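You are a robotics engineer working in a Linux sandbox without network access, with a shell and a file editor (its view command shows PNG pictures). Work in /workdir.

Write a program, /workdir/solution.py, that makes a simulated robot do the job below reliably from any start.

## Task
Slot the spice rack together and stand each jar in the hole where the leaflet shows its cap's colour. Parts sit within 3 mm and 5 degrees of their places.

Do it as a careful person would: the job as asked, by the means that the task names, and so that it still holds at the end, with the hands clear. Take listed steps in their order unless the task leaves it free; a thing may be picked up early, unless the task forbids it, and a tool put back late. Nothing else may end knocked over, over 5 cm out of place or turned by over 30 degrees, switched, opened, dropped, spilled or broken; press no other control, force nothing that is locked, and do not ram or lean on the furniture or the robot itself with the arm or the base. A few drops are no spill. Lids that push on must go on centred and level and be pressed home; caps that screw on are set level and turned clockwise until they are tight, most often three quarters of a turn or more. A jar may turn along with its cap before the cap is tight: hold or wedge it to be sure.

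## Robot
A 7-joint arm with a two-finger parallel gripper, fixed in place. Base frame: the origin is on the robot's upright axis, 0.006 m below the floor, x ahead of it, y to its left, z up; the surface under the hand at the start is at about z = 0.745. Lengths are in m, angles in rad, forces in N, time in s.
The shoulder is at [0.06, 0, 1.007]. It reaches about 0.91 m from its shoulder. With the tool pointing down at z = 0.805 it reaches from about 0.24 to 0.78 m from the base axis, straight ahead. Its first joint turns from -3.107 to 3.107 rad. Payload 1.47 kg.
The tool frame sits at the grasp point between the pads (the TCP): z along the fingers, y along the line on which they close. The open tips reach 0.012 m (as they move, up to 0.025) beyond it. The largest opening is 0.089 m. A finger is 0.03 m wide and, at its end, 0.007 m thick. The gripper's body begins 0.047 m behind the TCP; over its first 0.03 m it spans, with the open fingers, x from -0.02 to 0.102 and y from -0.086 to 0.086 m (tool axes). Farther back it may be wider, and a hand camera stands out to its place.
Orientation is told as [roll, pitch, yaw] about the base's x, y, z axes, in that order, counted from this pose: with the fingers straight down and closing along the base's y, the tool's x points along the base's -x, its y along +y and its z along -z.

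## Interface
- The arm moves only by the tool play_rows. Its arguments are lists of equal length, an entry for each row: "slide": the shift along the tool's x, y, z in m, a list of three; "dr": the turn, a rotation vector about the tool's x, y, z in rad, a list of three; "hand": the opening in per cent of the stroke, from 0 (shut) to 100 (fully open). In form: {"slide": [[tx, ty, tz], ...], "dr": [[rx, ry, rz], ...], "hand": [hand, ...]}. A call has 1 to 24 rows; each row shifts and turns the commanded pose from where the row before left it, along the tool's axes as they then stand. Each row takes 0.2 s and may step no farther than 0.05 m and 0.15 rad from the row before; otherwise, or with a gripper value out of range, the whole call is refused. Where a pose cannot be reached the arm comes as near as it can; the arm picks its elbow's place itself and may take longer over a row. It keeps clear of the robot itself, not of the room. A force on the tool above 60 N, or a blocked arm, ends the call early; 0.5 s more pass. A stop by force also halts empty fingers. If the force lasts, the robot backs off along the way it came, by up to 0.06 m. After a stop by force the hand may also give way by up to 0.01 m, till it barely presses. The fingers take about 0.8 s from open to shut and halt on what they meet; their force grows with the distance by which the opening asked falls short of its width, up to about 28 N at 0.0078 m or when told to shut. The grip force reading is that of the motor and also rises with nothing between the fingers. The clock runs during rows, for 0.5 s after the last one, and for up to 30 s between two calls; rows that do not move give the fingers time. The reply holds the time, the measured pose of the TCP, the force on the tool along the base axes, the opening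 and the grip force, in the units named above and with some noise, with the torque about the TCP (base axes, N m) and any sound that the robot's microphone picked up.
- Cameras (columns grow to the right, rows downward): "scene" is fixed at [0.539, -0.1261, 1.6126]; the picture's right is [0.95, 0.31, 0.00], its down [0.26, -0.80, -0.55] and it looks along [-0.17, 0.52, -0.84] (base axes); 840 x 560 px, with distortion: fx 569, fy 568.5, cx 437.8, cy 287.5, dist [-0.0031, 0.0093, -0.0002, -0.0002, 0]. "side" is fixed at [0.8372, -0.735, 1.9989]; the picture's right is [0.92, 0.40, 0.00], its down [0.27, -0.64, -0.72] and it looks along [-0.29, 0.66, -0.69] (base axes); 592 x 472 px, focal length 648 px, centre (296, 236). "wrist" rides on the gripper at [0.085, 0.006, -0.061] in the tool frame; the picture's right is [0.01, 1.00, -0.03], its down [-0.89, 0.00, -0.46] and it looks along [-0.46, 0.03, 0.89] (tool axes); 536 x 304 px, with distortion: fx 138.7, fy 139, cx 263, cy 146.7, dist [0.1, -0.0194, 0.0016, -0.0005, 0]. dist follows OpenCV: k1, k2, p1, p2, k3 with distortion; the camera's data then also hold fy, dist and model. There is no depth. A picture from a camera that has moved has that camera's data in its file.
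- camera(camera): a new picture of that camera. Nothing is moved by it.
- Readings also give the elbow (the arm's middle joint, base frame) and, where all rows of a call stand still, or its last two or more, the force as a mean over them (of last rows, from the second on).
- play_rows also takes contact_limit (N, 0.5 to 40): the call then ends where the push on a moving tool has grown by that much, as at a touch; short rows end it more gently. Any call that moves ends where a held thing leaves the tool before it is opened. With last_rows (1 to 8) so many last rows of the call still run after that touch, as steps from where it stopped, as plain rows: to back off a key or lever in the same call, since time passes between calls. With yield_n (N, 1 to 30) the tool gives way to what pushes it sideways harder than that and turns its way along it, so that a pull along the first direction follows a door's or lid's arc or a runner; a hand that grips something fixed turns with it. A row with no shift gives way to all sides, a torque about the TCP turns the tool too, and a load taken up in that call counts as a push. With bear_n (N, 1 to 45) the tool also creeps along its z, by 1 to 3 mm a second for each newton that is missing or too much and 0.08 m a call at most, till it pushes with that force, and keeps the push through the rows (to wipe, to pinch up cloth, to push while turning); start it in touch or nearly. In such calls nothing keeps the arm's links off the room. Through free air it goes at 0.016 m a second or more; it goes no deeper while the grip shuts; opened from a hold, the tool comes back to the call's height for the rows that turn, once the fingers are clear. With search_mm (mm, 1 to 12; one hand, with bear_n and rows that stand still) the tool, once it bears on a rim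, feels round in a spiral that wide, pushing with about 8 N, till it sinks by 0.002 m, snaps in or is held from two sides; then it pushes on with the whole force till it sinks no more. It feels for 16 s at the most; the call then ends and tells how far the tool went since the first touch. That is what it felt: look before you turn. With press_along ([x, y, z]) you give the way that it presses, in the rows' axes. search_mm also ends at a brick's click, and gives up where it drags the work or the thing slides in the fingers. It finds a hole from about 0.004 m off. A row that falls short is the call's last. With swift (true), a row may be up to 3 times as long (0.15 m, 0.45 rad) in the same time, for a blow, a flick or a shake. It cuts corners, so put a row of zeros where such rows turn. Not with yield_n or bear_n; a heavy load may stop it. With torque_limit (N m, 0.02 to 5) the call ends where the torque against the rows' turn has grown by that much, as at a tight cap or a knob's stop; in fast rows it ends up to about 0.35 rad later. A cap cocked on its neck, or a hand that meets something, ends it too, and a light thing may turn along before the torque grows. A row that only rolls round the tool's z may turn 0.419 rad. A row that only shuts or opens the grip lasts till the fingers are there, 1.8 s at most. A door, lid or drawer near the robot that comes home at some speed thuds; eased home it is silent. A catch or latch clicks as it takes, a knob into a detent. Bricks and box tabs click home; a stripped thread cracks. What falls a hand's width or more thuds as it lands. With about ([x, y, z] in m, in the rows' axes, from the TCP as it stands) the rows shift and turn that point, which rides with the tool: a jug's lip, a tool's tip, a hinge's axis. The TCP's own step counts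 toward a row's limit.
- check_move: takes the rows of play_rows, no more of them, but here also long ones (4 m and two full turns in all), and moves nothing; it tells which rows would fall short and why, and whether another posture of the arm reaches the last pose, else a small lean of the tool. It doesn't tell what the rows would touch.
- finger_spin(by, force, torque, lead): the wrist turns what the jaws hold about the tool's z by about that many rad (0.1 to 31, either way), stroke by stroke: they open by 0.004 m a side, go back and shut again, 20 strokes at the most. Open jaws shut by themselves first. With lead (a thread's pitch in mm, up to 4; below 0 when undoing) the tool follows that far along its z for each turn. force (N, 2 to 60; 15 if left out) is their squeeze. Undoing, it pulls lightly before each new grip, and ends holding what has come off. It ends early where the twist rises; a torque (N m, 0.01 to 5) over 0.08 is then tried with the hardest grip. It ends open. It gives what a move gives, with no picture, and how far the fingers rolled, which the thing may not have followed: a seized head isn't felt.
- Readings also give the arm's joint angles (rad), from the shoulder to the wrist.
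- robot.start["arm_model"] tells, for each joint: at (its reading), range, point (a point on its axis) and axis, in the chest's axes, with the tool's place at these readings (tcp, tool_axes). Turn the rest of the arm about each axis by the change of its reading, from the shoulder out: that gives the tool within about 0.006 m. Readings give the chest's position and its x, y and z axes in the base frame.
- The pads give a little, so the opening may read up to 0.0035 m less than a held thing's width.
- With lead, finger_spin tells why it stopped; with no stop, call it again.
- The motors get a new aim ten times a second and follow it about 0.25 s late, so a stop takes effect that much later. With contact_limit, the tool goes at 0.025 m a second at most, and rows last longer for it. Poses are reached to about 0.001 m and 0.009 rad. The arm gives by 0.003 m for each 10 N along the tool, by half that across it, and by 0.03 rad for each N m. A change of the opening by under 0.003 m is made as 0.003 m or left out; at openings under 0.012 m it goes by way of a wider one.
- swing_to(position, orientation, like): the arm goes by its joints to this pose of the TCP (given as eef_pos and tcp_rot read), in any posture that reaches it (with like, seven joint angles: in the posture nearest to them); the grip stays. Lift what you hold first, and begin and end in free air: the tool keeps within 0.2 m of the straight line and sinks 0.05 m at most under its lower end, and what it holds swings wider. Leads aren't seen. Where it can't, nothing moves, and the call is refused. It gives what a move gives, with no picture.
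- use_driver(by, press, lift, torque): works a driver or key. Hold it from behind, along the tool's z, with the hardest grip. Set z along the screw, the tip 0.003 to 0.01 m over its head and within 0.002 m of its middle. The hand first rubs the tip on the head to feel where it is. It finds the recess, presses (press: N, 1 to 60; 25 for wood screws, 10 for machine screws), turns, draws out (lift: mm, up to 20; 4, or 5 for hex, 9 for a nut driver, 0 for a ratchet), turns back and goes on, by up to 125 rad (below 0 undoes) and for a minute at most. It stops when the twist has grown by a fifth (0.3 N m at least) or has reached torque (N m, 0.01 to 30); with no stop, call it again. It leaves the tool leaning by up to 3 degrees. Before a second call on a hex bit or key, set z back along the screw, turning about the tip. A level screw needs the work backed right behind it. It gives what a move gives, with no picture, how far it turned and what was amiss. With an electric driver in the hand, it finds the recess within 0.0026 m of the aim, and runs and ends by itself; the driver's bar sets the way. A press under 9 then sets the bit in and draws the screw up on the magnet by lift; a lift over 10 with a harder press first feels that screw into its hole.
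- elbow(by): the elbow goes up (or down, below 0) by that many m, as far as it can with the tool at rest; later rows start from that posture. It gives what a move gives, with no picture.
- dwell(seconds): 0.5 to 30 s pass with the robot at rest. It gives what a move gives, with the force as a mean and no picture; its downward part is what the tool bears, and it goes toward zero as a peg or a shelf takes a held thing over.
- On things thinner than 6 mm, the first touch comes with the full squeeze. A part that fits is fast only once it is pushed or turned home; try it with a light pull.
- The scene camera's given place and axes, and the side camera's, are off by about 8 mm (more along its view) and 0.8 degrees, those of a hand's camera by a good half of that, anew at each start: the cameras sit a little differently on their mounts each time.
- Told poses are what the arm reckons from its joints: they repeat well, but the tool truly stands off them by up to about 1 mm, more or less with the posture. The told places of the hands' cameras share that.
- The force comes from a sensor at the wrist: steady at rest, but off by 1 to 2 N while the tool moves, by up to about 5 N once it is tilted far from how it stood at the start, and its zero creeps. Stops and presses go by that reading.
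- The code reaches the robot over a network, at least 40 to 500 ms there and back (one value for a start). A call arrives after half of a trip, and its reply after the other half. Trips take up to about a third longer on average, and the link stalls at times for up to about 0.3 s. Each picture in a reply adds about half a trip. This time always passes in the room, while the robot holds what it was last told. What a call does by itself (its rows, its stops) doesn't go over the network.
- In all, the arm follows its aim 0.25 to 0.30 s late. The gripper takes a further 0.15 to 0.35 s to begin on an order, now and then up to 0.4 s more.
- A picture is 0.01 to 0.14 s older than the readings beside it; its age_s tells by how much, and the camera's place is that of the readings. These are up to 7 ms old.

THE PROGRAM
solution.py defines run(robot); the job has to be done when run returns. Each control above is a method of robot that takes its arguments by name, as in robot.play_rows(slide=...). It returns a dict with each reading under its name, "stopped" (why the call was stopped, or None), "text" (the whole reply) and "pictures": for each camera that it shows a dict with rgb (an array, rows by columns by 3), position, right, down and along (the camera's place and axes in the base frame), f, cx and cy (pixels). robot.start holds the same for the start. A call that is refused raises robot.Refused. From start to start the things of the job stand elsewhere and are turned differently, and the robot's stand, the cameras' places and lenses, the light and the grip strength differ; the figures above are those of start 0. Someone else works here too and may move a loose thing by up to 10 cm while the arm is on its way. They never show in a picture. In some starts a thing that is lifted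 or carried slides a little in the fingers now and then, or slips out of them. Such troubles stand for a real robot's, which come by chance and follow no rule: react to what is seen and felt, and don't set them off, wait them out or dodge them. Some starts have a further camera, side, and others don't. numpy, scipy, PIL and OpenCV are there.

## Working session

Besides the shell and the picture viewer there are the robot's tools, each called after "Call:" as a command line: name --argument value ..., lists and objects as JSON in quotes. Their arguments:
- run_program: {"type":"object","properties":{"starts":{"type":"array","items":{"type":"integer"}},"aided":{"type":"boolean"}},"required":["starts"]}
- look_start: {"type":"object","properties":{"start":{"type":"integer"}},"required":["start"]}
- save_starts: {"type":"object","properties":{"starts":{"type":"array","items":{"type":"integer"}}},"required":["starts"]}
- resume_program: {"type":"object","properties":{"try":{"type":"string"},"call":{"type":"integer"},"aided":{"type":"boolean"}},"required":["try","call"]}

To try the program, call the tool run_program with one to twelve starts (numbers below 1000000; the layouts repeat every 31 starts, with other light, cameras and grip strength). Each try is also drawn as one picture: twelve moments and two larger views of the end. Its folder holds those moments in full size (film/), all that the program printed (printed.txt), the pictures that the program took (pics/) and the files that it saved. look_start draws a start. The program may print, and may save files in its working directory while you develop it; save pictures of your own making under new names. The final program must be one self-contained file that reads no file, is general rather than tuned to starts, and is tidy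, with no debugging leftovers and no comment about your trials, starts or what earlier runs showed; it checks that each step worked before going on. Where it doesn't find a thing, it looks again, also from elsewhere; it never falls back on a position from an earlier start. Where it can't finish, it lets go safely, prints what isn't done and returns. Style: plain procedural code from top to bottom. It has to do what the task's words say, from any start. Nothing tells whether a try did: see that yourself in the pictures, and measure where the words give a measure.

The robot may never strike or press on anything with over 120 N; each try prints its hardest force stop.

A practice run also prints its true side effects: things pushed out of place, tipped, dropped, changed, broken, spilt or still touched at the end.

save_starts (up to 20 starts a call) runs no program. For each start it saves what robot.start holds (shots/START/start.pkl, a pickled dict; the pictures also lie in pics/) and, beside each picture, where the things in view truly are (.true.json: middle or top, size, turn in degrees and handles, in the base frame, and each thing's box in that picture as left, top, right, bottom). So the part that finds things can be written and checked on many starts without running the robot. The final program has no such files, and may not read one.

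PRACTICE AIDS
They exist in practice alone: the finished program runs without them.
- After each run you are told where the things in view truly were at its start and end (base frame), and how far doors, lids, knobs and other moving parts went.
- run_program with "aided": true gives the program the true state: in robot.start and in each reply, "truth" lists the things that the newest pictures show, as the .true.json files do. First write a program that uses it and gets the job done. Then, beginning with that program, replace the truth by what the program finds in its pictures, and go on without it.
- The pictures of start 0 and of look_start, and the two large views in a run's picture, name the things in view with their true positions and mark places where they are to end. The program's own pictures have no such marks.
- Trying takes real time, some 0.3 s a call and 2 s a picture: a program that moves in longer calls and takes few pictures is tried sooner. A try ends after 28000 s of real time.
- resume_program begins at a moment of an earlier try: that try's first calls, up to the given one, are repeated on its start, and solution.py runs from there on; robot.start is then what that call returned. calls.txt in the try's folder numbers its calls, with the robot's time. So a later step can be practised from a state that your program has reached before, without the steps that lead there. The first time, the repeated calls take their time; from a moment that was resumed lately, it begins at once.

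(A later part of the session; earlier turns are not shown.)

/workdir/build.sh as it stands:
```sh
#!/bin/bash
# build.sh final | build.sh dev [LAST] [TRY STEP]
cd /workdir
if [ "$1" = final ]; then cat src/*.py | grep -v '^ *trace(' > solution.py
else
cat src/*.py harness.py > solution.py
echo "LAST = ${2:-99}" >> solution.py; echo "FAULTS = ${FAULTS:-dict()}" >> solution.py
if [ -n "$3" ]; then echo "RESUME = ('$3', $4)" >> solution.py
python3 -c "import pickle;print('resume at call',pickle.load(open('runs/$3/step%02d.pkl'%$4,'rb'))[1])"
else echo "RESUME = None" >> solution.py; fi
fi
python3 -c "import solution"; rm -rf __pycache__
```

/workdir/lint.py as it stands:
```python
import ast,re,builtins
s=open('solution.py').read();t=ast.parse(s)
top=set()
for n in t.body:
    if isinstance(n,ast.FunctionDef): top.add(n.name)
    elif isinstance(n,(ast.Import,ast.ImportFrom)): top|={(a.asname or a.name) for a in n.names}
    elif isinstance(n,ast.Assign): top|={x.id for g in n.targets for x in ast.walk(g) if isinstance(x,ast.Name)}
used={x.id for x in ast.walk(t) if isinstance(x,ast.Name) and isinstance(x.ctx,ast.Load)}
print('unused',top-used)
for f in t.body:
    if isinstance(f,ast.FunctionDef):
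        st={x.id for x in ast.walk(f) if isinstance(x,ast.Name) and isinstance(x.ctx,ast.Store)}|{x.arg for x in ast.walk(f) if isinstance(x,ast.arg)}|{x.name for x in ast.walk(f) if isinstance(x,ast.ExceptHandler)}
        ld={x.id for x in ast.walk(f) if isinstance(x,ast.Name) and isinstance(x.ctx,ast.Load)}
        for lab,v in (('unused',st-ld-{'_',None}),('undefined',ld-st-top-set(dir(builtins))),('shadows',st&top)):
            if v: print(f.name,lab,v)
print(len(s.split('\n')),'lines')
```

```bash
cd /workdir && sed -n 301,600p src/e_task.py
```

```text
    load = w["held"]
    in_slot = (load["kind"] in UPRIGHTS and abs(goal[2, 2]) < 0.1
               and height_range(w, load["kind"], goal)[0] < w["table"] + (FOOT_HEIGHT - 5) * w["mm"])
    for gap in (0.04, 0.06, 0.05):
        carry_to(w, shifted(goal, gap * UP))
        goal = nearest_twin(load["kind"], goal, load["pose"])
        creep(w, shifted(goal, 0.02 * UP) @ inverse(w["grip"]), 2)
        if not in_slot or slot_into_foot(w, goal, [SLOT_DEPTH * w["mm"]]):
            break
    put_down_here(w)


def home_pose(w, home):
    return w["foot"]["pose"] @ frame(home[:3, 3] * w["mm"], home[:3, :3])


def with_ends_shifted(pose, ends, shifts):
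    """A pose after two of its points have been shifted, the first as far as their fixed distance allows."""
    before, after = unit(ends[1] - ends[0]), unit(ends[1] + shifts[1] - ends[0] - shifts[0])
    return shifted(turned(pose, np.cross(before, after), ends[1]), shifts[1])


def feel_in(w, goal, ends, trials, heights):
    """Lower the load's two ends from one pair of heights over their goal to another, with a light touch.

    Where it is stopped, it lifts and goes on to the next trial: a pair of sideways offsets for the ends.
    Gives the pair with which it went in, or None.
    """
    for offsets in np.array(trials):
        above, below = [with_ends_shifted(goal, ends, offsets + np.outer(pair, UP)) @ inverse(w["grip"])
                        for pair in heights]
        if not creep(w, above, 4) and w["aim"][2, 3] > above[2, 3] + 0.002:
            trace("too high", np.round((w["aim"] - above)[:3, 3] / MM, 1))
            break
        went_in = creep(w, below, 1.5)
        trace("peck", went_in, np.round((outward(w["held"]["pose"] @ inverse(goal), ends) - ends) @ w["foot"]["pose"][:3, :3] / MM, 1).tolist(), w["now"]["ft_force"], w["now"]["moment"])
        if went_in:
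            return offsets
    return None


def lower_ends(w, goal, reach, axis=0):
    """The way along the load at its goal, and two points that far out on its underside, the camera's side first."""
    way = goal[:3, axis] * np.copysign(1, goal[:3, axis] @ w["aim"][:3, 0])
    middle = np.r_[goal[:2, 3], height_range(w, w["held"]["kind"], goal)[0]]
    return way, middle + np.outer([1, -1], way) * reach * w["mm"]


def side_offset(w, point):
    """How far the rack's side nearest to a point stands or leans off its place there."""
    side = min((part for part in rack(w) if part["kind"] == "side"),
               key=lambda part: np.linalg.norm(part["pose"][:3, 3] - point))
    way = w["foot"]["pose"][:3, 0]
    return way * (way @ (outward(side["pose"] @ inverse(home_pose(w, side["home"])), point) - point))


def slot_into_foot(w, goal, depths):
    """Dip one end of the held board into its slot, draw it against the slot's end, and lower the other end."""
    axis = np.argmin(np.abs(goal[2, :2]))
    way, ends = lower_ends(w, goal, SHAPES[w["held"]["kind"]]["half"][axis], axis)
    asides = np.outer(TO_AND_FRO, cross(UP, way))
    trials = [[aside - 3 * MM * way] * 2 for aside in asides]
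    offsets = feel_in(w, goal, ends, trials, depths[0] + FIRST_END_IN)
    if offsets is None:
        return False
    trials = [offsets + (3.7 + 0.5 * k) * MM * way + np.outer([0, 1], asides[k]) for k in range(5)]
    offsets = feel_in(w, goal, ends, trials, depths[0] + SECOND_END_IN)
    return offsets is not None and press_home(w, with_ends_shifted(goal, ends, offsets))


def slot_onto_sides(w, goal, depths):
    """Slip the held board over the sides' tabs, one end after the other at each depth where it can catch."""
    way, ends = lower_ends(w, goal, SIDE_X)
    leans = np.array([side_offset(w, end + depths[0] * UP) for end in ends])
    offsets = leans[[0, 0]]
    for depth in depths:
        offsets = feel_in(w, goal, ends, [offsets + aside for aside in ALL_ROUND], depth + FIRST_END_IN)
        if offsets is None:
            return False
        if depth == depths[0]:
            offsets[1] += leans[1] - leans[0]
        trials = [offsets + np.outer([0, 1], aside) for aside in ALL_ROUND]
        offsets = feel_in(w, goal, ends, trials, depth + SECOND_END_IN)
        if offsets is None:
            return False
        offsets -= np.outer(offsets @ way, way)
    return press_home(w, with_ends_shifted(goal, ends, offsets))


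def stand_in_hole(w, goal, depths):
    """Stand the held jar in its hole."""
    _, ends = lower_ends(w, goal, JAR_RADIUS)
    offsets = feel_in(w, goal, ends, [[2 * aside] * 2 for aside in ALL_ROUND], depths[0] + BOTH_ENDS_IN)
    return offsets is not None and press_home(w, shifted(goal, offsets[0]))


def press_home(w, goal):
    """Lower the load until it bears; gives whether that is at its goal."""
    for push in (3, 6):
        creep(w, shifted(goal, -0.005 * UP) @ inverse(w["grip"]), push)
        trace("down", np.round((w["held"]["pose"] - goal)[:3, 3] / MM, 1), w["now"]["ft_force"], w["now"]["moment"])
        if w["held"]["pose"][2, 3] < goal[2, 3] + (0.007 if w["held"]["kind"] == "jar" else 0.004):
            return True
    return False


def put_in(w, home, depths, like):
    """Bring the load over its place in the rack, see exactly how both lie, lower it in and let go."""
    load = w["held"]
    lower = {"jar": stand_in_hole, "side": slot_into_foot, "riser": slot_into_foot}.get(load["kind"], slot_onto_sides)
    for gap in (0.03, 0.05, 0.04, 0.035):
        goal = nearest_twin(load["kind"], home_pose(w, home), like)
        shots = carry_to(w, shifted(goal, (depths[0] + gap) * UP))
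        if follow_rack(w, shots) and apart(goal, home_pose(w, home)) < 0.01:
            goal = nearest_twin(load["kind"], home_pose(w, home), load["pose"])
            if lower(w, goal, depths):
                let_go(w)
                return
    raise RuntimeError(f"the {load['name']} does not go in")


def in_place(w, thing, home):
    """Whether a thing, as last seen, sits at a place in the rack."""
    trace("sits", w, thing, home)
    shift, swing = (8, 8) if thing["kind"] == "jar" else (3, 4)  # a jar that near can only be in its hole
    return is_near(thing, home_pose(w, home), shift, swing)


def sits_well(w, shots, thing, home):
    """Whether the pictures show a thing at a place in the rack."""
    return refit(w, shots, [thing], leeway([1, 1, 2], [1, 1, 1]), reaches=(4, 2, 1.5, 1)) and in_place(w, thing, home)


def look_at_rack(w):
    shots = [look_at(w, outward(w["foot"]["pose"], [x, 0, 0.04]), 0, 0.1, 0.21)[0] for x in (-0.1, 0.1)]
    return shots + look(w, ["scene"])


def check_placed(w, thing, home):
    """Make sure that a thing that has just been let go sits at its place, and count it to the rack."""
    shots = look(w) if thing["kind"] == "jar" else look_at_rack(w)
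    if not (follow_rack(w, shots) and sits_well(w, shots, thing, home)):
        for heading in (-1.4, 1.4):
            shots += look_at(w, thing["pose"][:3, 3], heading, 0, 0.2)
        if not (follow_rack(w, shots) and sits_well(w, shots, thing, home)):
            raise RuntimeError(f"the {thing['name']} does not sit well")
    thing["home"] = home
    for part in rack(w)[1:] if thing["kind"] != "jar" else []:
        guess, part["pose"] = part["pose"], home_pose(w, part["home"])
        if part["kind"] == "side":
            refit(w, shots, [part], leeway([2, 0.2, 0.1], [0.05, 2, 0.2], w["foot"]["pose"][:3, :3]), [guess])


def free_hands(w):
    """Leave whatever is held on a free place, and bring the hand up clear of things."""
    load = w["held"]
    if load is not None:
        poses = [pose for stop in STOPS[load["kind"]] for pose in resting_poses(w, load, *stop)]
        gap, tool = best_hold(w, load, poses, (w["grip"], w["now"]["gripper_width"]), RELEASE)
        set_down(w, tool @ w["grip"] if gap > 0 else load["taken from"])
    azimuth, radius, height, heading = to_polar(w["aim"])[:4]
    try:
        rise(w, max(w["table"] + 0.2 - height, 0.005))
    except RuntimeError:  # a leaning arm may be barred by the robot's own body
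        move(w, arc(w["aim"], eased(w, from_polar(azimuth, radius, w["table"] + 0.26, heading))))


# ---------------------------------------------------------------- the job

def open_steps(w):
    """The leaflet's steps that are still open: what goes where on the foot, and how far above that it can catch."""
    floor = FOOT_HEIGHT / 2 - SLOT_DEPTH
    across = turn(np.pi / 2 * UP) @ ON_EDGE
    far = np.copysign(SIDE_X, w["foot"]["pose"][:3, 0] @ (w["middle"] - SHOULDER))
    todo = [("side", frame([x, 0, floor + SIDE_HEIGHT / 2], across), [SLOT_DEPTH]) for x in (far, -far)]
    todo += [("riser", frame([0, RISER_Y, floor + RISER_HEIGHT / 2], ON_EDGE), [SLOT_DEPTH]),
             ("shelf", frame([0, ROW_Y, floor + SHELF_SHOULDER + BOARD / 2]),
              [SIDE_HEIGHT - SHELF_SHOULDER, BACK_SHOULDER - SHELF_SHOULDER]),
             ("holder", frame([0, -ROW_Y, floor + FRONT_SHOULDER + BOARD / 2]), [TAB]),
             ("holder", frame([0, ROW_Y, floor + BACK_SHOULDER + BOARD / 2]), [TAB])]
    for colour, (x, y) in zip(w["order"], HOLES):
        bottom = floor + SHELF_SHOULDER + BOARD if y > 0 else FOOT_HEIGHT / 2
        rim = floor + (BACK_SHOULDER if y > 0 else FRONT_SHOULDER) + BOARD
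        todo.append((f"{colour} jar", frame([x, y, bottom + JAR_HEIGHT / 2]), [rim - bottom]))
    taken = [thing["home"] for thing in w["things"] if thing["home"] is not None]
    return [step for step in todo if all(apart(step[1], home) > 1 for home in taken)]


def attempt(w, name, home, depths):
    """Make one move with a thing of that name towards a place in the rack. Gives whether it now sits there."""
    things = [thing for thing in loose(w) if thing["name"] == name and thing["pose"] is not None]
    if not things:
        raise RuntimeError(f"the {name} is not to be seen")
    for thing in things:
        if in_place(w, thing, home):
            thing["home"] = home
            return True
    things.sort(key=lambda thing: (has_fallen(thing), np.hypot(*thing["pose"][:2, 3])), reverse=True)
    plans = [plan_move(w, thing, home_pose(w, home)) for thing in things]
    plan = max(filter(None, plans), key=lambda plan: (plan["gap"] > 0) - len(plan["thing"]["tried"]) // 3, default=None)
    thing = plan["thing"] if plan else things[0]
    trace("plan", name, plan)
    if plan is None or has_fallen(thing) and len(thing["tried"]) > 2:
        drag_free(w, thing)
        return False
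    thing["tried"].append(plan["rank"])
    pick_up(w, plan)
    thing["tried"] = thing["tried"][-1:]
    if plan["direct"]:
        put_in(w, home, np.array(depths) * w["mm"], plan["leave"] @ plan["grip"])
        check_placed(w, thing, home)
    else:
        set_down(w, plan["leave"] @ plan["grip"])
    return plan["direct"]


def persist(action, w, *details):
    """Try an action up to three times. Gives whether it went through."""
    for _ in range(3):
        try:
            action(w, *details)
            return True
        except (RuntimeError, w["robot"].Refused) as setback:
            print(f"Setback: {setback}.")
            trace("SETBACK", action.__name__, setback)
    return False


def do_step(w, name, home, depths):
    """Bring one thing to its place in the rack, looking round and trying again after any setback."""
    setbacks = []
    for _ in range(12):
        try:
            if attempt(w, name, home, depths):
                return True
        except (RuntimeError, w["robot"].Refused) as setback:
            print(f"Setback: {setback}.")
            trace("SETBACK", setback)
            setbacks.append(str(setback))
            if not persist(free_hands, w) or setbacks.count(str(setback)) == 4:
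                return False
            persist(look_round, w)
    return False


def inspect(w):
    """Look the rack over; a jar that is not seen at its place counts as loose again."""
    shots = look_at_rack(w)
    for heading in (-1.4, 1.4):
        shots += look_at(w, outward(w["foot"]["pose"], 0.04 * UP), heading, 0, 0.24)
    if not follow_rack(w, shots):
        raise RuntimeError("the rack is not where it was")
    for jar in racked_jars(w):
        if not sits_well(w, shots, jar, jar["home"]) and jar["shown"] > 40:
            print(f"The {jar['name']} does not seem to sit well.")
            jar["home"] = None


def new_world(robot):
    boards = [("foot", "dark wood"), ("side", "light wood"), ("side", "light wood"), ("riser", "light wood"),
              ("holder", "light wood"), ("holder", "light wood"), ("shelf", "dark wood")]
    things = [dict(kind=kind, name=f"{tone} jar" if kind == "jar" else kind, tone=tone, pose=None, home=None,
                   tried=[], drags=[]) for kind, tone in boards + [("jar", tone) for tone in CAPS]]
    things[0]["home"] = np.eye(4)
    tool = tool_pose(robot.start)
    return dict(robot=robot, now=robot.start, aim=tool, opening=WIDEST, held=None, grip=None, mm=MM, table=0.745,
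                sight=robot.start["pictures"]["wrist"]["along"] @ tool[:3, :3], middle=tool[:3, 3],
                eye=np.array(robot.start["pictures"]["scene"]["position"]), spot=tool[:3, 3],
                mount={name: np.eye(4) for name in CAMERAS}, things=things, foot=things[0],
                leaflet=dict(kind="leaflet", pose=None), cabinet=frame(9 * UP), order=None, beds=[])


def run(robot):
    w = new_world(robot)
    if not persist(survey, w):
        print("Not done: the rack and the jars, as the table could not be made out.")
        return
    for _ in range(2):
        for name, home, depths in open_steps(w):
            if abs(w["now"]["joint angles"][2]) > 0.9 or w["now"]["joint angles"][5] < 0:
                persist(stand_back, w)
            if not do_step(w, name, home, depths) and (w["held"] is not None or "jar" not in name):
                break
        persist(inspect, w)
        if w["held"] is not None or not open_steps(w):
            break
    if not persist(free_hands, w) and w["held"] is not None:
        persist(put_down_here, w)
    persist(stand_back, w)
    left = [name for name, _, _ in open_steps(w)]
    print(f"Not done: {', '.join(left)}." if left else "The rack is built and each jar stands in its hole.")
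```

```bash
cd /workdir && cat src/b_vision.py
```

```text
# ---------------------------------------------------------------- pictures

def make_shot(w, name, picture):
    """A picture, balanced on the table's colour, with its camera's data and the robot's state."""
    left, _, right = np.linalg.svd(np.c_[picture["right"], picture["down"], picture["along"]])
    tool = tool_pose(w["now"])
    shot = dict(name=name, told=frame(picture["position"], left @ right), drift=np.eye(4),
                focal=np.array([picture["f"], picture.get("fy", picture["f"])]),
                centre=np.array([picture["cx"], picture["cy"]]),
                dist=np.array(picture.get("dist", np.zeros(5)), float),
                image=np.asarray(picture["rgb"], np.float32) + 1,
                hand=[(tool @ pose, half) for pose, half in hand_boxes(w["now"]["gripper_width"])],
                arm=arm_balls(tool, np.array(w["now"]["elbow"])), load=None)
    if name == "wrist":
        del shot["hand"][3:5]
    if w["held"] is not None:
        shot["load"] = dict(kind=w["held"]["kind"], pose=tool @ w["grip"])
    spread = np.linspace(-0.3, 0.3, 41)
    colours = colours_at(w, shot, w["middle"] + np.array([[x, y, 0] for x in spread for y in spread]))
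    if len(colours) < 100:
        colours = shot["image"][::8, ::8].reshape(-1, 3)
    pale = colours[colours.min(1) >= np.percentile(colours.min(1), 65)]
    shot["image"] /= np.median(pale, axis=0)
    return shot


def camera_pose(w, shot):
    return shot["told"] @ w["mount"][shot["name"]] @ shot["drift"]


def project(w, shot, points):
    """Pixels of points in the base frame; points that the lens cannot show land far outside."""
    local = inward(camera_pose(w, shot), points)
    depth = np.maximum(local[..., 2], 1e-4)
    x, y = local[..., 0] / depth, local[..., 1] / depth
    k1, k2, p1, p2, k3 = shot["dist"]
    r2 = x * x + y * y
    gain = 1 + r2 * (k1 + r2 * (k2 + r2 * k3))
    pixels = np.stack([x * gain + 2 * p1 * x * y + p2 * (r2 + 2 * x * x),
                       y * gain + 2 * p2 * x * y + p1 * (r2 + 2 * y * y)], -1) * shot["focal"] + shot["centre"]
    pixels[(depth < 0.01) | (r2 > 6) | (1 + r2 * (3 * k1 + r2 * (5 * k2 + r2 * 7 * k3)) < 0.4)] = -1000
    return pixels


def sight_lines(w, shot, pixels):
    """Unit directions in the base frame along which the pixels look."""
    flat = ((np.asarray(pixels, float) - shot["centre"]) / shot["focal"])[:, None]
    flat = cv2.undistortPointsIter(flat, np.eye(3), shot["dist"], None, None, (3, 30, 1e-9))[:, 0]
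    return unit(np.c_[flat, np.ones(len(flat))] @ camera_pose(w, shot)[:3, :3].T)


def in_picture(shot, pixels, margin=3):
    return np.all((pixels > margin) & (pixels < np.array(shot["image"].shape[1::-1]) - 1 - margin), -1)


def sample(image, pixels):
    """The image's values at a grid of pixels."""
    return cv2.remap(image, pixels.astype(np.float32), None, cv2.INTER_LINEAR, borderMode=cv2.BORDER_REPLICATE)


def colours_at(w, shot, points):
    """Colours of those of the points that lie in the picture."""
    pixels = project(w, shot, points)
    cells = np.round(pixels[in_picture(shot, pixels)]).astype(int)
    return shot["image"][cells[:, 1], cells[:, 0]]


def box_crossing(starts, eye, half):
    """Between which shares of their way to the eye lines from the starts are inside a box."""
    way = eye - starts
    way[np.abs(way) < 1e-9] = 1e-9
    a, b = (-half - starts) / way, (half - starts) / way
    return np.maximum(np.minimum(a, b).max(-1), 0), np.minimum(np.maximum(a, b).min(-1), 1)


def behind_thing(w, thing, points, eye, margin):
    """Which points a thing, grown by a margin in millimetres, hides from the eye."""
    shape = SHAPES[thing["kind"]]
    starts, eye = inward(thing["pose"], points) / w["mm"], inward(thing["pose"], eye) / w["mm"]
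    enter, leave = box_crossing(starts, eye, shape["half"] + margin)
    hidden = enter < leave
    if hidden.any():
        shares = np.linspace(enter[hidden], leave[hidden], 10)[1:-1, :, None]
        path = starts[hidden] + shares * (eye - starts[hidden])
        hidden[hidden.copy()] = (shape_distance(shape, path) < margin).any(0)
    return hidden


def behind_robot(w, shot, points):
    """Which points the hand or the arm hides in a picture."""
    eye = camera_pose(w, shot)[:3, 3]
    hidden = np.zeros(len(points), bool)
    for pose, half in shot["hand"]:
        enter, leave = box_crossing(inward(pose, points), inward(pose, eye), half + 0.002)
        hidden |= enter < leave
    if shot["name"] != "wrist":
        centres, radii = shot["arm"]
        passing = np.sum((centres - eye) ** 2, 1) - (unit(points - eye) @ (centres - eye).T) ** 2
        hidden |= (passing < radii ** 2).any(1)
    return hidden


def in_sight(w, shot, thing, points):
    """Which of a thing's surface points a picture shows."""
    eye = camera_pose(w, shot)[:3, 3]
    seen = in_picture(shot, project(w, shot, points))
    points = points[seen]
    if len(points):
        hidden = behind_robot(w, shot, points) | behind_thing(w, thing, points, eye, -0.5)
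        others = [t for t in w["things"] if t is not thing and t is not w["held"] and t["pose"] is not None]
        if shot["load"] is not None and thing is not w["held"]:
            others.append(shot["load"])
        for other in others:
            hidden |= behind_thing(w, other, points, eye, 1.0)
        seen[seen.copy()] = ~hidden
    return seen


# ---------------------------------------------------------------- fitting shapes to edges

TO_EDGE_CHANNELS = np.array([[0.27, 0.27, 0.27], [0.9, 0.0, -0.9], [-0.7, 1.4, -0.7]], np.float32)
WOOD_TINT = {"foot": [1, 0, -1], "shelf": [1, 0, -1], "side": [0.3, 0.7, -1], "riser": [0.3, 0.7, -1],
             "holder": [0.3, 0.7, -1], "jar": [0, 0, 0], "plan": [0, 0, 0]}


def board_edges(shape, eye, pixel):
    """A board's edges as an eye sees them: points, tangents, outward ways, and whether the wood ends there."""
    rim, half = shape["rim"], shape["half"][2]
    normals = np.c_[shape["normals"], np.zeros(len(rim))]
    tangents = np.cross(UP, normals)
    face = np.copysign(1, eye[2])
    near, far = np.c_[rim, np.full(len(rim), face * half)], np.c_[rim, np.full(len(rim), -face * half)]
    sight = eye - near
    wall_shown = np.sum(normals * sight, 1) > 0
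    wall_pixels = 2 * half * np.abs(unit(np.cross(sight, tangents))[:, 2]) / np.linalg.norm(sight, axis=1) / pixel
    far_hidden = shape_distance(shape, (far + (eye - far) * 2 * half / (abs(eye[2]) + half)) * [1, 1, 0]) < 0
    face_shown = abs(eye[2]) > half
    plain = ~wall_shown & face_shown
    thin = wall_shown & (wall_pixels < 1.3) & ~far_hidden
    broad = wall_shown & ~thin
    sideways = np.tile(face * UP, (len(rim), 1))
    groups = [(near, normals, plain, 1), ((near + far) / 2, normals, thin, 1),
              (far, -sideways, broad, 1), (near, sideways, broad, 0 if face_shown else 1)]
    return [np.concatenate(column) for column in zip(*[
        (points[use], tangents[use], ways[use], np.full(use.sum(), ends)) for points, ways, use, ends in groups])]


def jar_edges(eye):
    """A jar's edges as an eye sees them, in the same form as a board's."""
    angles = bearing(eye) + np.arange(24) * np.pi / 12
    radial = np.c_[np.cos(angles), np.sin(angles), np.zeros(24)]
    front = radial @ eye > JAR_RADIUS + 0.3 * np.linalg.norm(eye)
    back = radial @ eye < JAR_RADIUS
    top = JAR_HEIGHT / 2
    rings = [(top, CAP_RADIUS, ~back | (eye[2] > top)), (top - CAP_HEIGHT, CAP_RADIUS, front),
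             (-top, JAR_RADIUS, back if eye[2] < -top else front)]
    parts = [(radial[use] * radius + z * UP, np.cross(UP, radial[use]), radial[use]) for z, radius, use in rings]
    if front.any():
        heights = np.linspace(-top + 6, top - 4, 15)
        radii = np.where(heights > top - CAP_HEIGHT, CAP_RADIUS, JAR_RADIUS)
        for way in (-1, 1):
            angle = bearing(eye) + way * np.arccos(JAR_RADIUS / np.hypot(eye[0], eye[1]))
            flank = np.tile([np.cos(angle), np.sin(angle), 0], (15, 1))
            parts.append((flank * radii[:, None] + heights[:, None] * UP, np.tile(UP, (15, 1)), flank))
    points, tangents, ways = [np.vstack(column) for column in zip(*parts)]
    return points, tangents, ways, np.zeros(len(points))


def visible_edges(w, shot, thing):
    """The edges of a thing that a picture should show, in the thing's own millimetres."""
    eye = inward(thing["pose"], camera_pose(w, shot)[:3, 3]) / w["mm"]
    if thing["kind"] == "jar":
        edges = jar_edges(eye)
    else:
        edges = board_edges(SHAPES[thing["kind"]], eye, 1 / shot["focal"][0])
    points = outward(thing["pose"], edges[0] * w["mm"])
    seen = in_sight(w, shot, thing, points) & (np.abs(np.sum(unit(eye - edges[0]) * edges[1], 1)) < 0.97)
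    if thing["kind"] in UPRIGHTS and abs(thing["pose"][2, 2]) < 0.5:
        seen &= points[:, 2] > w["table"] + (FOOT_HEIGHT + 3) * w["mm"]  # rails and shade hide the lower edge
    return [column[seen] for column in edges]


def measure_edges(w, shot, thing, edges, reach):
    """Look across each expected edge for the real one.

    Gives the points, how many pixels each moves per metre, the misses in pixels and the edges' strengths.
    """
    points = outward(thing["pose"], edges[0] * w["mm"])
    axes = thing["pose"][:3, :3]
    pixels = project(w, shot, points + np.vstack([np.zeros(3), np.eye(3) * 1e-5])[:, None])
    slopes = (pixels[1:] - pixels[0]) / 1e-5
    along = unit(np.einsum("knj,nk->nj", slopes, edges[1] @ axes.T))
    across = along[:, ::-1] * [1, -1]
    rates = np.einsum("knj,nj->nk", slopes, across)
    outwards = np.sign(np.sum(rates * (edges[2] @ axes.T), 1)) * edges[3]
    spans = np.clip(reach * np.linalg.norm(rates, axis=1), 1.5, 14)[:, None]
    steps = np.arange(-np.ceil(spans.max()) - 3, np.ceil(spans.max()) + 3.1, 0.5)
    line = pixels[0][:, None] + steps[:, None] * across[:, None]
    profile = sum(sample(shot["image"], line + side * along[:, None]) for side in (-1.2, 0, 1.2)) / 3
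    change = 2 * ndimage.gaussian_filter1d(profile, 1.3, axis=1, order=1)
    strength = np.linalg.norm(change @ TO_EDGE_CHANNELS.T, axis=2)
    peak = (strength >= np.roll(strength, 1, 1)) & (strength > np.roll(strength, -1, 1)) & (np.abs(steps) <= spans)
    wrong_way = (change @ WOOD_TINT[thing["kind"]]) * outwards[:, None] > 0
    worth = peak * strength * np.where(wrong_way, 0.15, 1)
    best = np.clip(np.argmax(np.sqrt(worth) * np.exp(-0.5 * (steps / spans) ** 2), 1), 1, len(steps) - 2)
    rows = np.arange(len(best))
    a, b, c = strength[rows, best - 1], strength[rows, best], strength[rows, best + 1]
    misses = steps[best] + np.clip(0.25 * (c - a) / np.maximum(2 * b - a - c, 1e-9), -0.5, 0.5)
    return points, rates, misses, np.clip(worth[rows, best] / 0.04 - 0.25, 0, 1)


def leeway(shift, swing, axes=np.eye(3)):
    """Stiffness of a pose against shifts (mm) along and swings (degrees) about given axes."""
    both = np.kron(np.eye(2), axes)
    return both @ np.diag(np.r_[np.array(shift) * MM, np.array(swing) * DEG] ** -2.0) @ both.T


RESTING = leeway([10, 10, 2], [0.02, 0.02, 8])
LEVEL = leeway([10, 10, 0.1], [0.02, 0.02, 8])
TUMBLED = leeway([10, 10, 10], [8, 8, 8])
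MOUNT_LEEWAY = {"scene": leeway([8, 8, 14], [0.8] * 3), "wrist": leeway([4, 4, 8], [0.5] * 3)}
DRIFT_LEEWAY = {"scene": leeway([0.4] * 3, [0.01] * 3), "wrist": leeway([0.25] * 3, [0.04] * 3)}
EDGE_NOISE = 0.7
CAMERAS = ("wrist", "scene")


def fit(w, shots, groups, reaches=(5, 3, 1.5, 1), cameras=(), scale=False):
    """Move rigid groups of things, given as (things, leeway), until their edges meet those in the pictures.

    The named cameras' mounts and the kit's scale are fitted along if asked. Each thing is given its
    "support" (the share of its expected edges that were found) and "shown" (how many were expected).
    """
    stiffness = [stiff for _, stiff in groups] + [DRIFT_LEEWAY[shot["name"]] for shot in shots]
    stiffness += [MOUNT_LEEWAY[name] for name in cameras]
    size = 6 * len(stiffness) + 1
    prior = np.zeros((size, size))
    for i, stiff in enumerate(stiffness):
        prior[6 * i:6 * i + 6, 6 * i:6 * i + 6] = stiff
    prior[-1, -1] = 1e3 if scale else 1e14
    begun = [np.eye(4)] * len(groups) + [shot["drift"] for shot in shots] + [w["mount"][name] for name in cameras]
    total = np.r_[np.ravel([(pose[:3, 3], rotvec(pose)) for pose in begun]), 0]
    for reach in reaches:
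        blocks = edge_equations(w, shots, groups, cameras, reach * MM)
        step = np.zeros(size)
        for width in (1.0, 0.6, 0.4, 0.3):
            matrix, pull = prior.copy(), -prior @ total
            for _, columns, slopes, misses, strengths, spans in blocks:
                weights = strengths / (1 + ((misses - slopes @ step[columns]) / (width * spans)) ** 2) ** 2
                weighted = slopes.T * weights / EDGE_NOISE ** 2
                matrix[np.ix_(columns, columns)] += weighted @ slopes
                pull[columns] += weighted @ misses
            step = np.linalg.solve(matrix, pull)
        total += step
        changes = list(step[:-1].reshape(-1, 6))
        for things, _ in groups:
            change, pivot = changes.pop(0), things[0]["pose"][:3, 3]
            for thing in things:
                thing["pose"] = shifted(turned(thing["pose"], change[3:], pivot), change[:3])
        for holder, key in [(shot, "drift") for shot in shots] + [(w["mount"], name) for name in cameras]:
            change = changes.pop(0)
            holder[key] = holder[key] @ frame(change[:3], turn(change[3:]))
        w["mm"] *= 1 + step[-1] * scale
    for thing in [thing for things, _ in groups for thing in things]:
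        found = [strengths * (np.abs(misses - slopes @ step[columns]) < 0.45 * spans)
                 for owner, columns, slopes, misses, strengths, spans in blocks if owner is thing]
        thing["shown"] = sum(len(part) for part in found)
        thing["support"] = sum(part.sum() for part in found) / (thing["shown"] + 4)
    for shot in shots:
        shot["drift"] = np.eye(4)


def edge_equations(w, shots, groups, cameras, reach):
    """For each thing in each picture: how its edges' misses depend on the unknowns of a fit."""
    blocks = []
    scale_column = 6 * (len(groups) + len(shots) + len(cameras))
    for s, shot in enumerate(shots):
        camera = camera_pose(w, shot)
        camera_slots = [len(groups) + s]
        if shot["name"] in cameras:
            camera_slots.append(len(groups) + len(shots) + cameras.index(shot["name"]))
        for g, (things, _) in enumerate(groups):
            columns = np.r_[np.ravel([6 * slot + np.arange(6) for slot in [g] + camera_slots]), scale_column]
            for thing in things:
                edges = visible_edges(w, shot, thing)
                if len(edges[0]) < 3:
                    continue
                points, rates, misses, strengths = measure_edges(w, shot, thing, edges, reach)
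                by_thing = np.c_[rates, np.cross(points - things[0]["pose"][:3, 3], rates)]
                by_camera = -np.c_[rates @ camera[:3, :3], np.cross(points - camera[:3, 3], rates) @ camera[:3, :3]]
                by_scale = np.sum(rates * (points - thing["pose"][:3, 3]), 1)
                slopes = np.column_stack([by_thing] + [by_camera] * len(camera_slots) + [by_scale])
                spans = np.clip(reach * np.linalg.norm(rates, axis=1), 2.2, 14)
                blocks.append((thing, columns, slopes, misses, strengths, spans))
    return blocks
```

```bash
cd /workdir && cat src/c_search.py
```

```text
# ---------------------------------------------------------------- colours
# A tone is a hue and its spread in degrees, a saturation, and a brightness against the table's.

CAPS = {"red": (-1, 9, 0.6, 0.9), "orange": (25, 9, 0.62, 1.15), "yellow": (57, 9, 0.68, 1.1),
        "green": (132, 20, 0.45, 0.75), "teal": (193, 10, 0.6, 0.9), "blue": (224, 9, 0.63, 1.0),
        "purple": (260, 11, 0.53, 0.85), "pink": (320, 18, 0.3, 1.1), "brown": (20, 12, 0.4, 0.55),
        "black": (0, 1000, 0.13, 0.35)}
TONES = {"dark wood": (26, 10, 0.42, 0.72), "light wood": (38, 9, 0.42, 0.72), **CAPS}


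def tone_misfit(colours, tone):
    """How far a grid of colours lies from a tone, in squared spreads."""
    hue, saturation, value = cv2.split(cv2.cvtColor(np.asarray(colours, np.float32), cv2.COLOR_RGB2HSV))
    return (((hue - tone[0] + 180) % 360 - 180) ** 2 / tone[1] ** 2
            + ((saturation - tone[2]) / 0.17) ** 2 + (np.log(value / tone[3]) / 0.4) ** 2)


def coloured_points(kind):
    """Points on a thing's skin that bear its colour, in its own millimetres."""
    half = SHAPES[kind]["half"][2]
    if kind == "jar":
        layers = [(circle(0, 0, 14), half), (circle(0, 0, JAR_RADIUS), half - CAP_HEIGHT / 2)]
    else:
        layers = [(SHAPES[kind]["inner"][::7], z) for z in (-half, half)]
    return np.vstack([np.c_[points, np.full(len(points), z)] for points, z in layers])


def colours_of(w, shots, thing):
    """The colours that the pictures show on a board or a cap; white if they show none of it."""
    points = outward(thing["pose"], coloured_points(thing["kind"]) * w["mm"])
    return np.vstack([colours_at(w, shot, points[in_sight(w, shot, thing, points)]) for shot in shots] + [np.ones(3)])


# ---------------------------------------------------------------- searching the table

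CELL = 0.003
UPRIGHT_MAP, TONE_MAP = 16, 17

# The merits at which a thing counts as still there, and as plainly found.
ENOUGH = {"foot": 0.55, "holder": 0.45, "shelf": 0.4, "side": 0.35, "riser": 0.4, "jar": 0.4, "plan": 0.6}
PLAIN = {"foot": 0.72, "holder": 0.6, "shelf": 0.55, "side": 0.47, "riser": 0.55, "jar": 0.62}

# The attitudes in which a thing can rest, with the height of its middle over the table; the usual one comes first.
ASLANT = [turn([angle * DEG, 0, 0]) for angle in (16, 35, 62, 118, 145, 164)]
RESTS = {"foot": [(FLAT, FOOT_HEIGHT / 2)],
         "holder": [(FLAT, TRAY + BATTEN + BOARD / 2), (FLAT, BOARD)],
         "shelf": [(FLAT, TRAY + BATTEN + BOARD / 2), (FLAT, BOARD)],
         "side": [(lean, TRAY + lean[2, 1] * SIDE_HEIGHT / 2) for lean in [ON_EDGE, FLAT, FACE_DOWN] + ASLANT],
         "riser": [(lean, TRAY + lean[2, 1] * RISER_HEIGHT / 2) for lean in [ON_EDGE, FLAT] + ASLANT[:3]],
         "jar": [(FLAT, (TRAY + JAR_HEIGHT) / 2), (ON_EDGE, TRAY / 2 + JAR_RADIUS)],
         "plan": [(LEANING, PLAN_HEIGHT)]}


def clear_of_robot(w, shot):
    """A quarter-size mask of where the robot does not block a picture."""
    if "clear" not in shot:
        rows, columns = np.mgrid[:shot["image"].shape[0]:4, :shot["image"].shape[1]:4]
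        far = camera_pose(w, shot)[:3, 3] + 1.5 * sight_lines(w, shot, np.c_[columns.ravel(), rows.ravel()])
        shot["clear"] = cv2.erode(1 - behind_robot(w, shot, far).reshape(rows.shape).astype(np.float32), None)
    return shot["clear"]


def layer_maps(w, shots, grid, tone):
    """What the pictures together show on a level grid: level edges of 16 directions, upright edges, a tone."""
    level, upright, toned, count = 0, 0, 0, 0.15 * len(shots)
    for shot in shots:
        pixels = project(w, shot, grid)
        seen = cv2.erode(in_picture(shot, pixels) * sample(clear_of_robot(w, shot), pixels / 4), None)
        colours = sample(cv2.GaussianBlur(shot["image"], (0, 0), 0.8), pixels)
        channels = cv2.transform(colours, TO_EDGE_CHANNELS)
        runs = (cv2.Sobel(channels, -1, 0, 1) - 1j * cv2.Sobel(channels, -1, 1, 0)) ** 2
        runs = seen * runs.sum(2) / (np.abs(runs).sum(2) + 0.06)
        away = (grid - camera_pose(w, shot)[:3, 3]) @ [1, 1j, 0]
        level = level + runs
        upright = upright + (runs * np.conj(away) / (away + 1e-9)).real
        toned = toned + 2 * seen * np.exp(-tone_misfit(colours, tone) / 4)
        count = count + seen
    maps = [(level * np.exp(-1j * k * np.pi / 8)).real for k in range(16)] + [upright, toned]
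    maps = [(summed / count).astype(np.float32) for summed in maps]
    return [edges - 0.7 * cv2.GaussianBlur(edges, (0, 0), 4) for edges in maps[:-1]] + maps[-1:]


def template(w, kind, attitude):
    """A thing's telltale points about its middle, the directions of its edges there, and the maps they belong in."""
    shape = SHAPES[kind]
    if kind == "jar":
        edges, tangents = jar_edges(attitude[2] * 1e4 + 0.1)[:2]
        core = np.c_[circle(0, 0, 6), np.full(32, (JAR_HEIGHT - CAP_HEIGHT) / 2)]
    else:
        edges = np.c_[shape["rim"], np.full(len(shape["rim"]), attitude[2, 2] * shape["half"][2])]
        tangents = np.cross(UP, np.c_[shape["normals"], np.zeros(len(edges))])
        core = coloured_points(kind) * [1, 1, 0]
    edges, tangents, core = edges @ attitude.T, tangents @ attitude.T, core @ attitude.T
    steep = np.abs(tangents[:, 2])
    use = np.flatnonzero(((steep < 0.3) | (steep > 0.85)) & (edges[:, 2] > -25))
    use = use[::1 + len(use) // 100]
    core = core[np.linspace(0, len(core) - 1, len(use) // 2).astype(int)]
    return (np.vstack([edges[use], core]) * w["mm"], np.r_[bearing(tangents[use].T), np.zeros(len(core))],
            np.r_[UPRIGHT_MAP * (steep[use] > 0.85), np.full(len(core), TONE_MAP)])


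def likely_poses(w, shots, thing, attitude, middle, span):
    """Poses of one attitude, level with a middle and within a span of it, ranked by how well a thing matches."""
    points, runs, fixed_maps = template(w, thing["kind"], attitude)
    spacing = np.where(fixed_maps, 0.016, 0.002)
    layers = np.round(np.round(points[:, 2] / spacing) * spacing, 3)
    border = int(np.linalg.norm(points[:, :2], axis=1).max() / CELL) + 1
    line = np.arange(-border - span // CELL, border + span // CELL + 1) * CELL
    grid = middle + np.stack(np.meshgrid(line, line, 0.0), -1)[:, :, 0]
    maps = {z: layer_maps(w, shots, grid + z * UP, TONES[thing["tone"]]) for z in set(layers)}
    size = len(line) - 2 * border
    best, best_yaw = np.full((size, size), -np.inf, np.float32), np.zeros((size, size))
    for yaw in np.arange(0, 2 * np.pi, 1.6 / border):
        cells = border + np.round(points @ turn(yaw * UP).T / CELL).astype(int)
        numbers = np.where(fixed_maps, fixed_maps, np.round((runs + yaw) * 16 / np.pi).astype(int) % 16)
        score = np.zeros_like(best)
        for (x, y, _), z, number in zip(cells, layers, numbers):
            score += maps[z][number][y:y + size, x:x + size]
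        best_yaw[score > best] = yaw
        best = np.maximum(best, score)
    peaks = sorted(map(tuple, np.argwhere(best == ndimage.maximum_filter(best, 7))), key=lambda peak: -best[peak])
    return [frame(grid[y + border, x + border], turn(best_yaw[y, x] * UP) @ attitude) for y, x in peaks[:80]]


def overlaps(w, thing, pose):
    """Whether a thing at this pose would share its room with one that is known."""
    shape = SHAPES[thing["kind"]]
    flat = shape["inner"]
    points = outward(pose, np.vstack([np.c_[flat, np.full(len(flat), z * shape["half"][2])]
                                      for z in (-0.5, 0, 0.5)]) * w["mm"])
    return any(np.mean(distance_to(w, other, points) < 0) > 0.08
               for other in w["things"] if other is not thing and other["pose"] is not None)


def shows_holes(w, shots, board):
    """Whether a board that has just been fitted fits about as well with a holder's round holes."""
    as_fitted = dict(board)
    board["kind"] = "holder"
    fit(w, shots, [([board], RESTING)], (2, 1))
    support = board["support"]
    board.update(as_fitted)
    return support > 0.8 * board["support"]


def cap_contrast(w, shots, jar):
    """How much more a lying jar's neck differs in colour from its cap than from its base."""
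    rings = [outward(jar["pose"], np.c_[circle(0, 0, JAR_RADIUS), np.full(32, z)] * w["mm"]) for z in (33, 19, -34)]
    on_top = rings[1][:, 2] > rings[1][:, 2].mean() + 0.008
    gains = [0.0]
    for shot in shots:
        seen = on_top & np.all([in_sight(w, shot, jar, ring) for ring in rings], 0)
        cap, neck, base = [np.log(colours_at(w, shot, ring[seen])) for ring in rings]
        gains += list(np.linalg.norm(neck - cap, axis=1) - np.linalg.norm(neck - base, axis=1))
    return np.median(gains)


def has_fallen(thing):
    """Whether a thing that should stand has tipped over."""
    usual = RESTS[thing["kind"]][0][0]
    return abs(abs(thing["pose"][2, 2]) - usual[2, 2]) > 0.5


def merit(w, shots, thing):
    """How well a thing that has just been fitted is borne out by its edges and, away from glare, by its colour."""
    if thing["kind"] == "shelf" and thing["home"] is None and shows_holes(w, shots, thing):
        return 0.0
    doubt = np.percentile(tone_misfit([colours_of(w, shots, thing)], TONES[thing["tone"]]), 30) / 30
    if has_fallen(thing):
        if thing["kind"] == "jar":
            doubt += np.clip(-0.05 - cap_contrast(w, shots, thing), 0, 0.2)
        else:
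            doubt += min(0.05 + 12 * len(shots) / (thing["shown"] + 1), 0.5)
    return thing["support"] * np.exp(-doubt)


def best_match(w, shots, thing, poses, stiffness):
    """Fit a thing from each of several poses; gives the best merit and its pose."""
    trials = [(0, None)]
    for pose in poses:
        thing["pose"] = pose
        fit(w, shots, [([thing], stiffness)], (6, 4, 2, 1))
        if not overlaps(w, thing, thing["pose"]):
            trials.append((merit(w, shots, thing), thing["pose"]))
    thing["pose"] = None
    trace("match", thing["name"], len(trials) - 1, np.argmax([t[0] for t in trials]), np.round(sorted(t[0] for t in trials)[::-1][:6], 2))
    return max(trials, key=lambda trial: trial[0])


def in_the_open(w, place):
    """Whether a place lies neither at the robot's base nor behind the leaflet's face."""
    if w["leaflet"]["pose"] is not None:
        x, _, z = inward(w["leaflet"]["pose"], place)
        if abs(x) < SHAPES["leaflet"]["half"][0] * w["mm"] and z < 0:
            return False
    return np.hypot(place[0], place[1]) > 0.2


def match_at_rest(w, shots, thing, rest, lift, middle, span, count):
    """The best merit and pose among some likely places of a thing that rests in one way, on something so high."""
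    attitude, height = rest
    middle = np.r_[middle[:2], w["table"] + (height + lift) * w["mm"]]
    poses = likely_poses(w, shots, thing, attitude, middle, span)
    poses = [pose for pose in poses if in_the_open(w, pose[:3, 3]) and not overlaps(w, thing, pose)][:count]
    if thing["kind"] == "jar" and attitude is ON_EDGE:
        poses = [pose @ frame(z * UP, way) for pose in poses for way in (FLAT, FACE_DOWN) for z in (-0.01, 0, 0.01)]
    return best_match(w, shots, thing, poses, RESTING if rest is RESTS[thing["kind"]][0] else TUMBLED)


def search(w, shots, things, middle, span, least_demand):
    """Find those of the things whose places are unknown, the plain cases first."""
    for demand, rests, lifts, count in [(1, 1, [0], 3), (1, None, [0, 15], 6), (least_demand, None, [0, 8, 20], 16)]:
        for thing in things:
            if thing["pose"] is None:
                matches = [match_at_rest(w, shots, thing, rest, lift, middle, span, count)
                           for rest in RESTS[thing["kind"]][:rests] for lift in lifts]
                found, pose = max(matches, key=lambda match: match[0])
                thing["pose"] = pose if found > demand * PLAIN[thing["kind"]] else None
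        sort_out_caps(w, shots, [thing for thing in things if thing["kind"] == "jar"])


def sort_out_caps(w, shots, jars):
    """Share out the places found among the jars so that the caps' colours agree best."""
    found = [jar for jar in jars if jar["pose"] is not None]
    if found:
        colours = [[np.median(colours_of(w, shots, jar), axis=0) for jar in found]]
        poses = [jar["pose"] for jar in found]
        pairs = dict(zip(*linear_sum_assignment([tone_misfit(colours, TONES[jar["tone"]])[0] for jar in jars])))
        for i, jar in enumerate(jars):
            jar["pose"] = poses[pairs[i]] if i in pairs else None


def view_middle(w, shot):
    """The point at the table's height on which a camera is aimed."""
    camera = camera_pose(w, shot)
    return camera[:3, 3] + camera[:3, 2] * (w["table"] - camera[2, 3]) / camera[2, 2]


def spot_foot(w, shot):
    """The pose at which one picture alone shows the rack's foot, and the kit's scale with it; None if it does not."""
    foot = dict(w["foot"])
    alone = dict(w, things=[foot])
    middle = view_middle(w, shot) + FOOT_HEIGHT / 2 * MM * UP
    span = 0.35 * np.linalg.norm(middle - shot["told"][:3, 3])
    trials = []
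    for scale in np.linspace(0.85, 1.15, 10):
        alone["mm"] = scale * MM
        poses = likely_poses(alone, [shot], foot, FLAT, middle, span)
        trials.append(best_match(alone, [shot], foot, poses[:2], RESTING) + (alone["mm"],))
    found, pose, scale = max(trials, key=lambda trial: trial[0])
    trace("spot", "foot", [found])
    return (pose, scale) if found > ENOUGH["foot"] else None


def calibrate(w, shots):
    """Fit the foot, the kit's scale and the cameras' mounts to pictures of the foot from all round."""
    spots = [(shot, spot_foot(w, shot)) for shot in shots]
    spots = [(shot, *spot) for shot, spot in spots if spot]
    agreeing = max(([spot for spot in spots if apart(spot[1], pose) < 0.05 and spot[1][:3, 0] @ pose[:3, 0] > 0.99]
                    for _, pose, _ in spots), key=len, default=[])
    if len(agreeing) < 5:
        return False
    foot = w["foot"]
    foot["pose"], w["mm"] = agreeing[0][1], np.median([scale for _, _, scale in agreeing])
    for shot, pose, scale in agreeing:
        seen = inverse(camera_pose(w, shot)) @ pose
        seen[:3, 3] *= w["mm"] / scale
        shot["drift"] = inverse(camera_pose(w, shot)) @ foot["pose"] @ inverse(seen)
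    shots = [shot for shot, _, _ in agreeing]
    fit(w, shots, [([foot], leeway([20] * 3, [0.02, 0.02, 5]))], (4, 4, 3, 2, 1.5), CAMERAS, True)
    w["table"] = foot["pose"][2, 3] - FOOT_HEIGHT / 2 * w["mm"]
    trace("cal", "agree", [len(agreeing) / 100, foot["support"]])
    return foot["support"] > ENOUGH["foot"]


def read_leaflet(w, shots):
    """Find the leaflet's plan; gives the cap's colour for each hole, or None if it cannot be read for sure."""
    plan = dict(kind="plan", name="plan", tone="light wood", pose=None)
    paper = dict(w, mm=MM, things=w["things"] + [plan])
    middle = np.r_[w["foot"]["pose"][:2, 3], w["table"] + PLAN_HEIGHT * MM]
    poses = [pose for pose in likely_poses(paper, shots, plan, LEANING, middle, 0.45)
             if all(distance_to(w, thing, pose[:3, 3]) > 0.03 for thing in w["things"]
                    if thing["pose"] is not None and thing["kind"] != "jar")]
    found, plan["pose"] = best_match(paper, shots, plan, poses[:5], RESTING)
    if found < ENOUGH["plan"]:
        return None
    fit(paper, shots, [([plan], TUMBLED)], (3, 2, 1.5, 1), scale=True)
    w["leaflet"]["pose"] = plan["pose"] @ frame(PLAN_TO_MIDDLE * paper["mm"])
    colours = []
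    for spots in [circle(*dot, 4) for dot in DOTS] + [oblong(0, 0, 142, 60)]:
        points = outward(plan["pose"], np.c_[spots, np.ones(len(spots))] * paper["mm"])
        seen = np.vstack([colours_at(w, shot, points[in_sight(paper, shot, plan, points)]) for shot in shots])
        if len(seen) < 2 * len(spots):
            return None
        colours.append(np.median(seen, axis=0))
    dots = 1.5 * np.array(colours[:-1]) / colours[-1]  # against the paper; print is duller than the caps
    misfits = np.array([tone_misfit([dots], tone)[0] for tone in CAPS.values()]).T
    holes, caps = linear_sum_assignment(misfits)
    return [list(CAPS)[cap] for cap in caps] if misfits[holes, caps].max() < 9 else None
```

```bash
cd /workdir && cat summ.py ev.sh t_sim.py; ./build.sh final; python3 lint.py; awk 'length>120' solution.py; ./build.sh dev; df -h /workdir | tail -1
```

```text
"""summ.py RUNPREFIX : compact summary of traces, and the end state against the truth of the last shots"""
import re
from t_held import *
for d in sorted(glob.glob('runs/%s*'%sys.argv[1]),key=lambda d:int(d.split('start')[1])):
    if not os.path.exists(d+'/trace.txt'): print(d,'no trace');continue
    L=open(d+'/trace.txt').read().split('\n');pk=[];ev=[]
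    for l in L:
        if 'STEP' in l: pk.append(0)
        if 'peck False' in l: pk[-1]+=1
        if re.search('INJECT|SETBACK|STOPPED|FORCE|REFUSED|CRASH|SOUND|Error',l) or ('survey' in l and '] []' not in l): ev.append('   s%d '%len(pk)+l[:130])
    run=d.split('/')[1];ks=shots_of(run);T={};w=None
    for k in ks[-5:]:
        w=pickle.load(open(f'{d}/shot{k:03d}.pkl','rb'))[0]
        if w['truth'] and (not T or len(w['truth'])>=len(T)): T=w['truth']
    res=''
    if T and w['order']:
        w=dict(w,mm=T[0]['size'][0]/270,foot=dict(pose=true_pose(T[0])[1]),things=[]);E=[]
        for name,home,_ in steps(w):
            c=[true_pose(u)[1] for u in T if (KIND.get(u['name']) or NAMES.get(u['name'].split()[0],'')+' jar')==name]
            if c: E.append((min(apart(p,home_pose(w,home)) for p in c)/MM,name))
        res='scale %.2f worst %.1f %s of %d'%(w['mm']/MM,*max(E),len(E))+' tilt %d'%max(u['tilt'] for u in T if 'leaflet' not in u['name'])
    print(run,res,'pecks',pk,[l for l in L if 'END' in l])
    ev=[e for i,e in enumerate(ev) if e.split('] ')[-1] not in [x.split('] ')[-1] for x in ev[max(0,i-6):i]][:-1] and 'laid' not in e and 'injected' not in e]
    for e in ev[:int(sys.argv[2]) if sys.argv[2:] else 12]: print(e)
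#!/bin/bash
for d in runs/$1*; do echo == $d; grep "\] plan\|gripped\|SETBACK\|INJECT\|dragged\|STOPPED\|FORCE\|SOUND\|too high\|touched" $d/trace.txt | grep -v "injected drop" | sed 's/  */ /g; s/there.*take/take/; s/\(gripped [^ ]* [^ ]* [^]]*]\).*/\1/' | sed "s, rank , r,; s,the fingers ,,; s,take.*,," | cut -c1-${2:-130}; done
"""t_sim.py PREFIX : kinematic dry run of every step (plan + travels) from saved worlds"""
from t_held import *
import dev
from multiprocessing import Pool
QUIET[0]=True
def one(d):
    run=d[5:];out=[];ranks=[];stat=dict(head=1,lean=0,bend=1)
    def mv(w,poses):
        for p in poses: stat['head']=min(stat['head'],headroom(w,p));stat['bend']=min(stat['bend'],posture(p)[2])
        w['aim']=poses[-1]
    dev.move=mv
    w=step_world(run,1);mind_cabinet(w,'leaflet',w['leaflet']['pose']);w['now']['joint angles']=[0]*7;t0=time.time()
    for name,home,depths in steps(w):
        for n in range(3):
            try:
                plans=[plan_move(w,t,home_pose(w,home)) for t in loose(w) if t['name']==name]
                p=max(filter(None,plans),key=lambda p:(p['direct'],to_polar(p['take'])[1]),default=None)
                if p is None: raise RuntimeError('no plan')
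                t=p['thing'];ranks.append('%d%s'%(p['rank'],'' if p['direct'] else 'S')+('(%.0f/%.0f)'%(p['gap']/MM,p['there']/MM) if min(p['gap'],p['there'])<0.002 else ''))
                tips=outward(p['take'],hand_points(p['width']))[:,2].min()
                w['now']['gripper_width']=p['width']+p['slack']
                travel(w,shifted(p['take'],(max(height_range(w,t['kind'],t['pose'])[1]+0.025,over_jars(w))-tips)*UP))
                w['aim']=p['take'];w['held']=t;w['grip']=p['grip'];w['now']['gripper_width']=p['width'];rise(w,0.04)
                g=shifted(p['leave'],(depths[0]*w['mm']+0.03)*UP);travel(w,g)
                if apart(g,w['aim'])>0.002 or np.linalg.norm(rotvec(g@inverse(w['aim'])))>0.01: out.append(name+' hover eased')
                w['aim']=p['leave'];t['pose']=p['leave']@p['grip'];w['held']=None;rise(w,0.07)
                if p['direct']:
                    t['home']=home;dev.look=lambda *a:[0]
                    look_at_rack(w);break
            except RuntimeError as e: out.append(name+': '+str(e));w['held']=None;break
    for tour in (OVER_THE_TABLE,ROUND_THE_TABLE):
        for pt in outward(w['foot']['pose'],tour):
            try: look_at(w,pt,0,0.25,0.32)
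            except RuntimeError as e: out.append('tour '+str(e))
    return run,' '.join(ranks),'head %.0f bend %.2f %.0fs'%(stat['head']/MM,stat['bend'],time.time()-t0),out
if __name__=='__main__':
    for r in Pool(2).imap(one,sorted(glob.glob('runs/%s*'%sys.argv[1]))): print(*r,flush=True)
unused {'run'}
1811 lines
/dev/vda        252G   15G   68G  18% /
```

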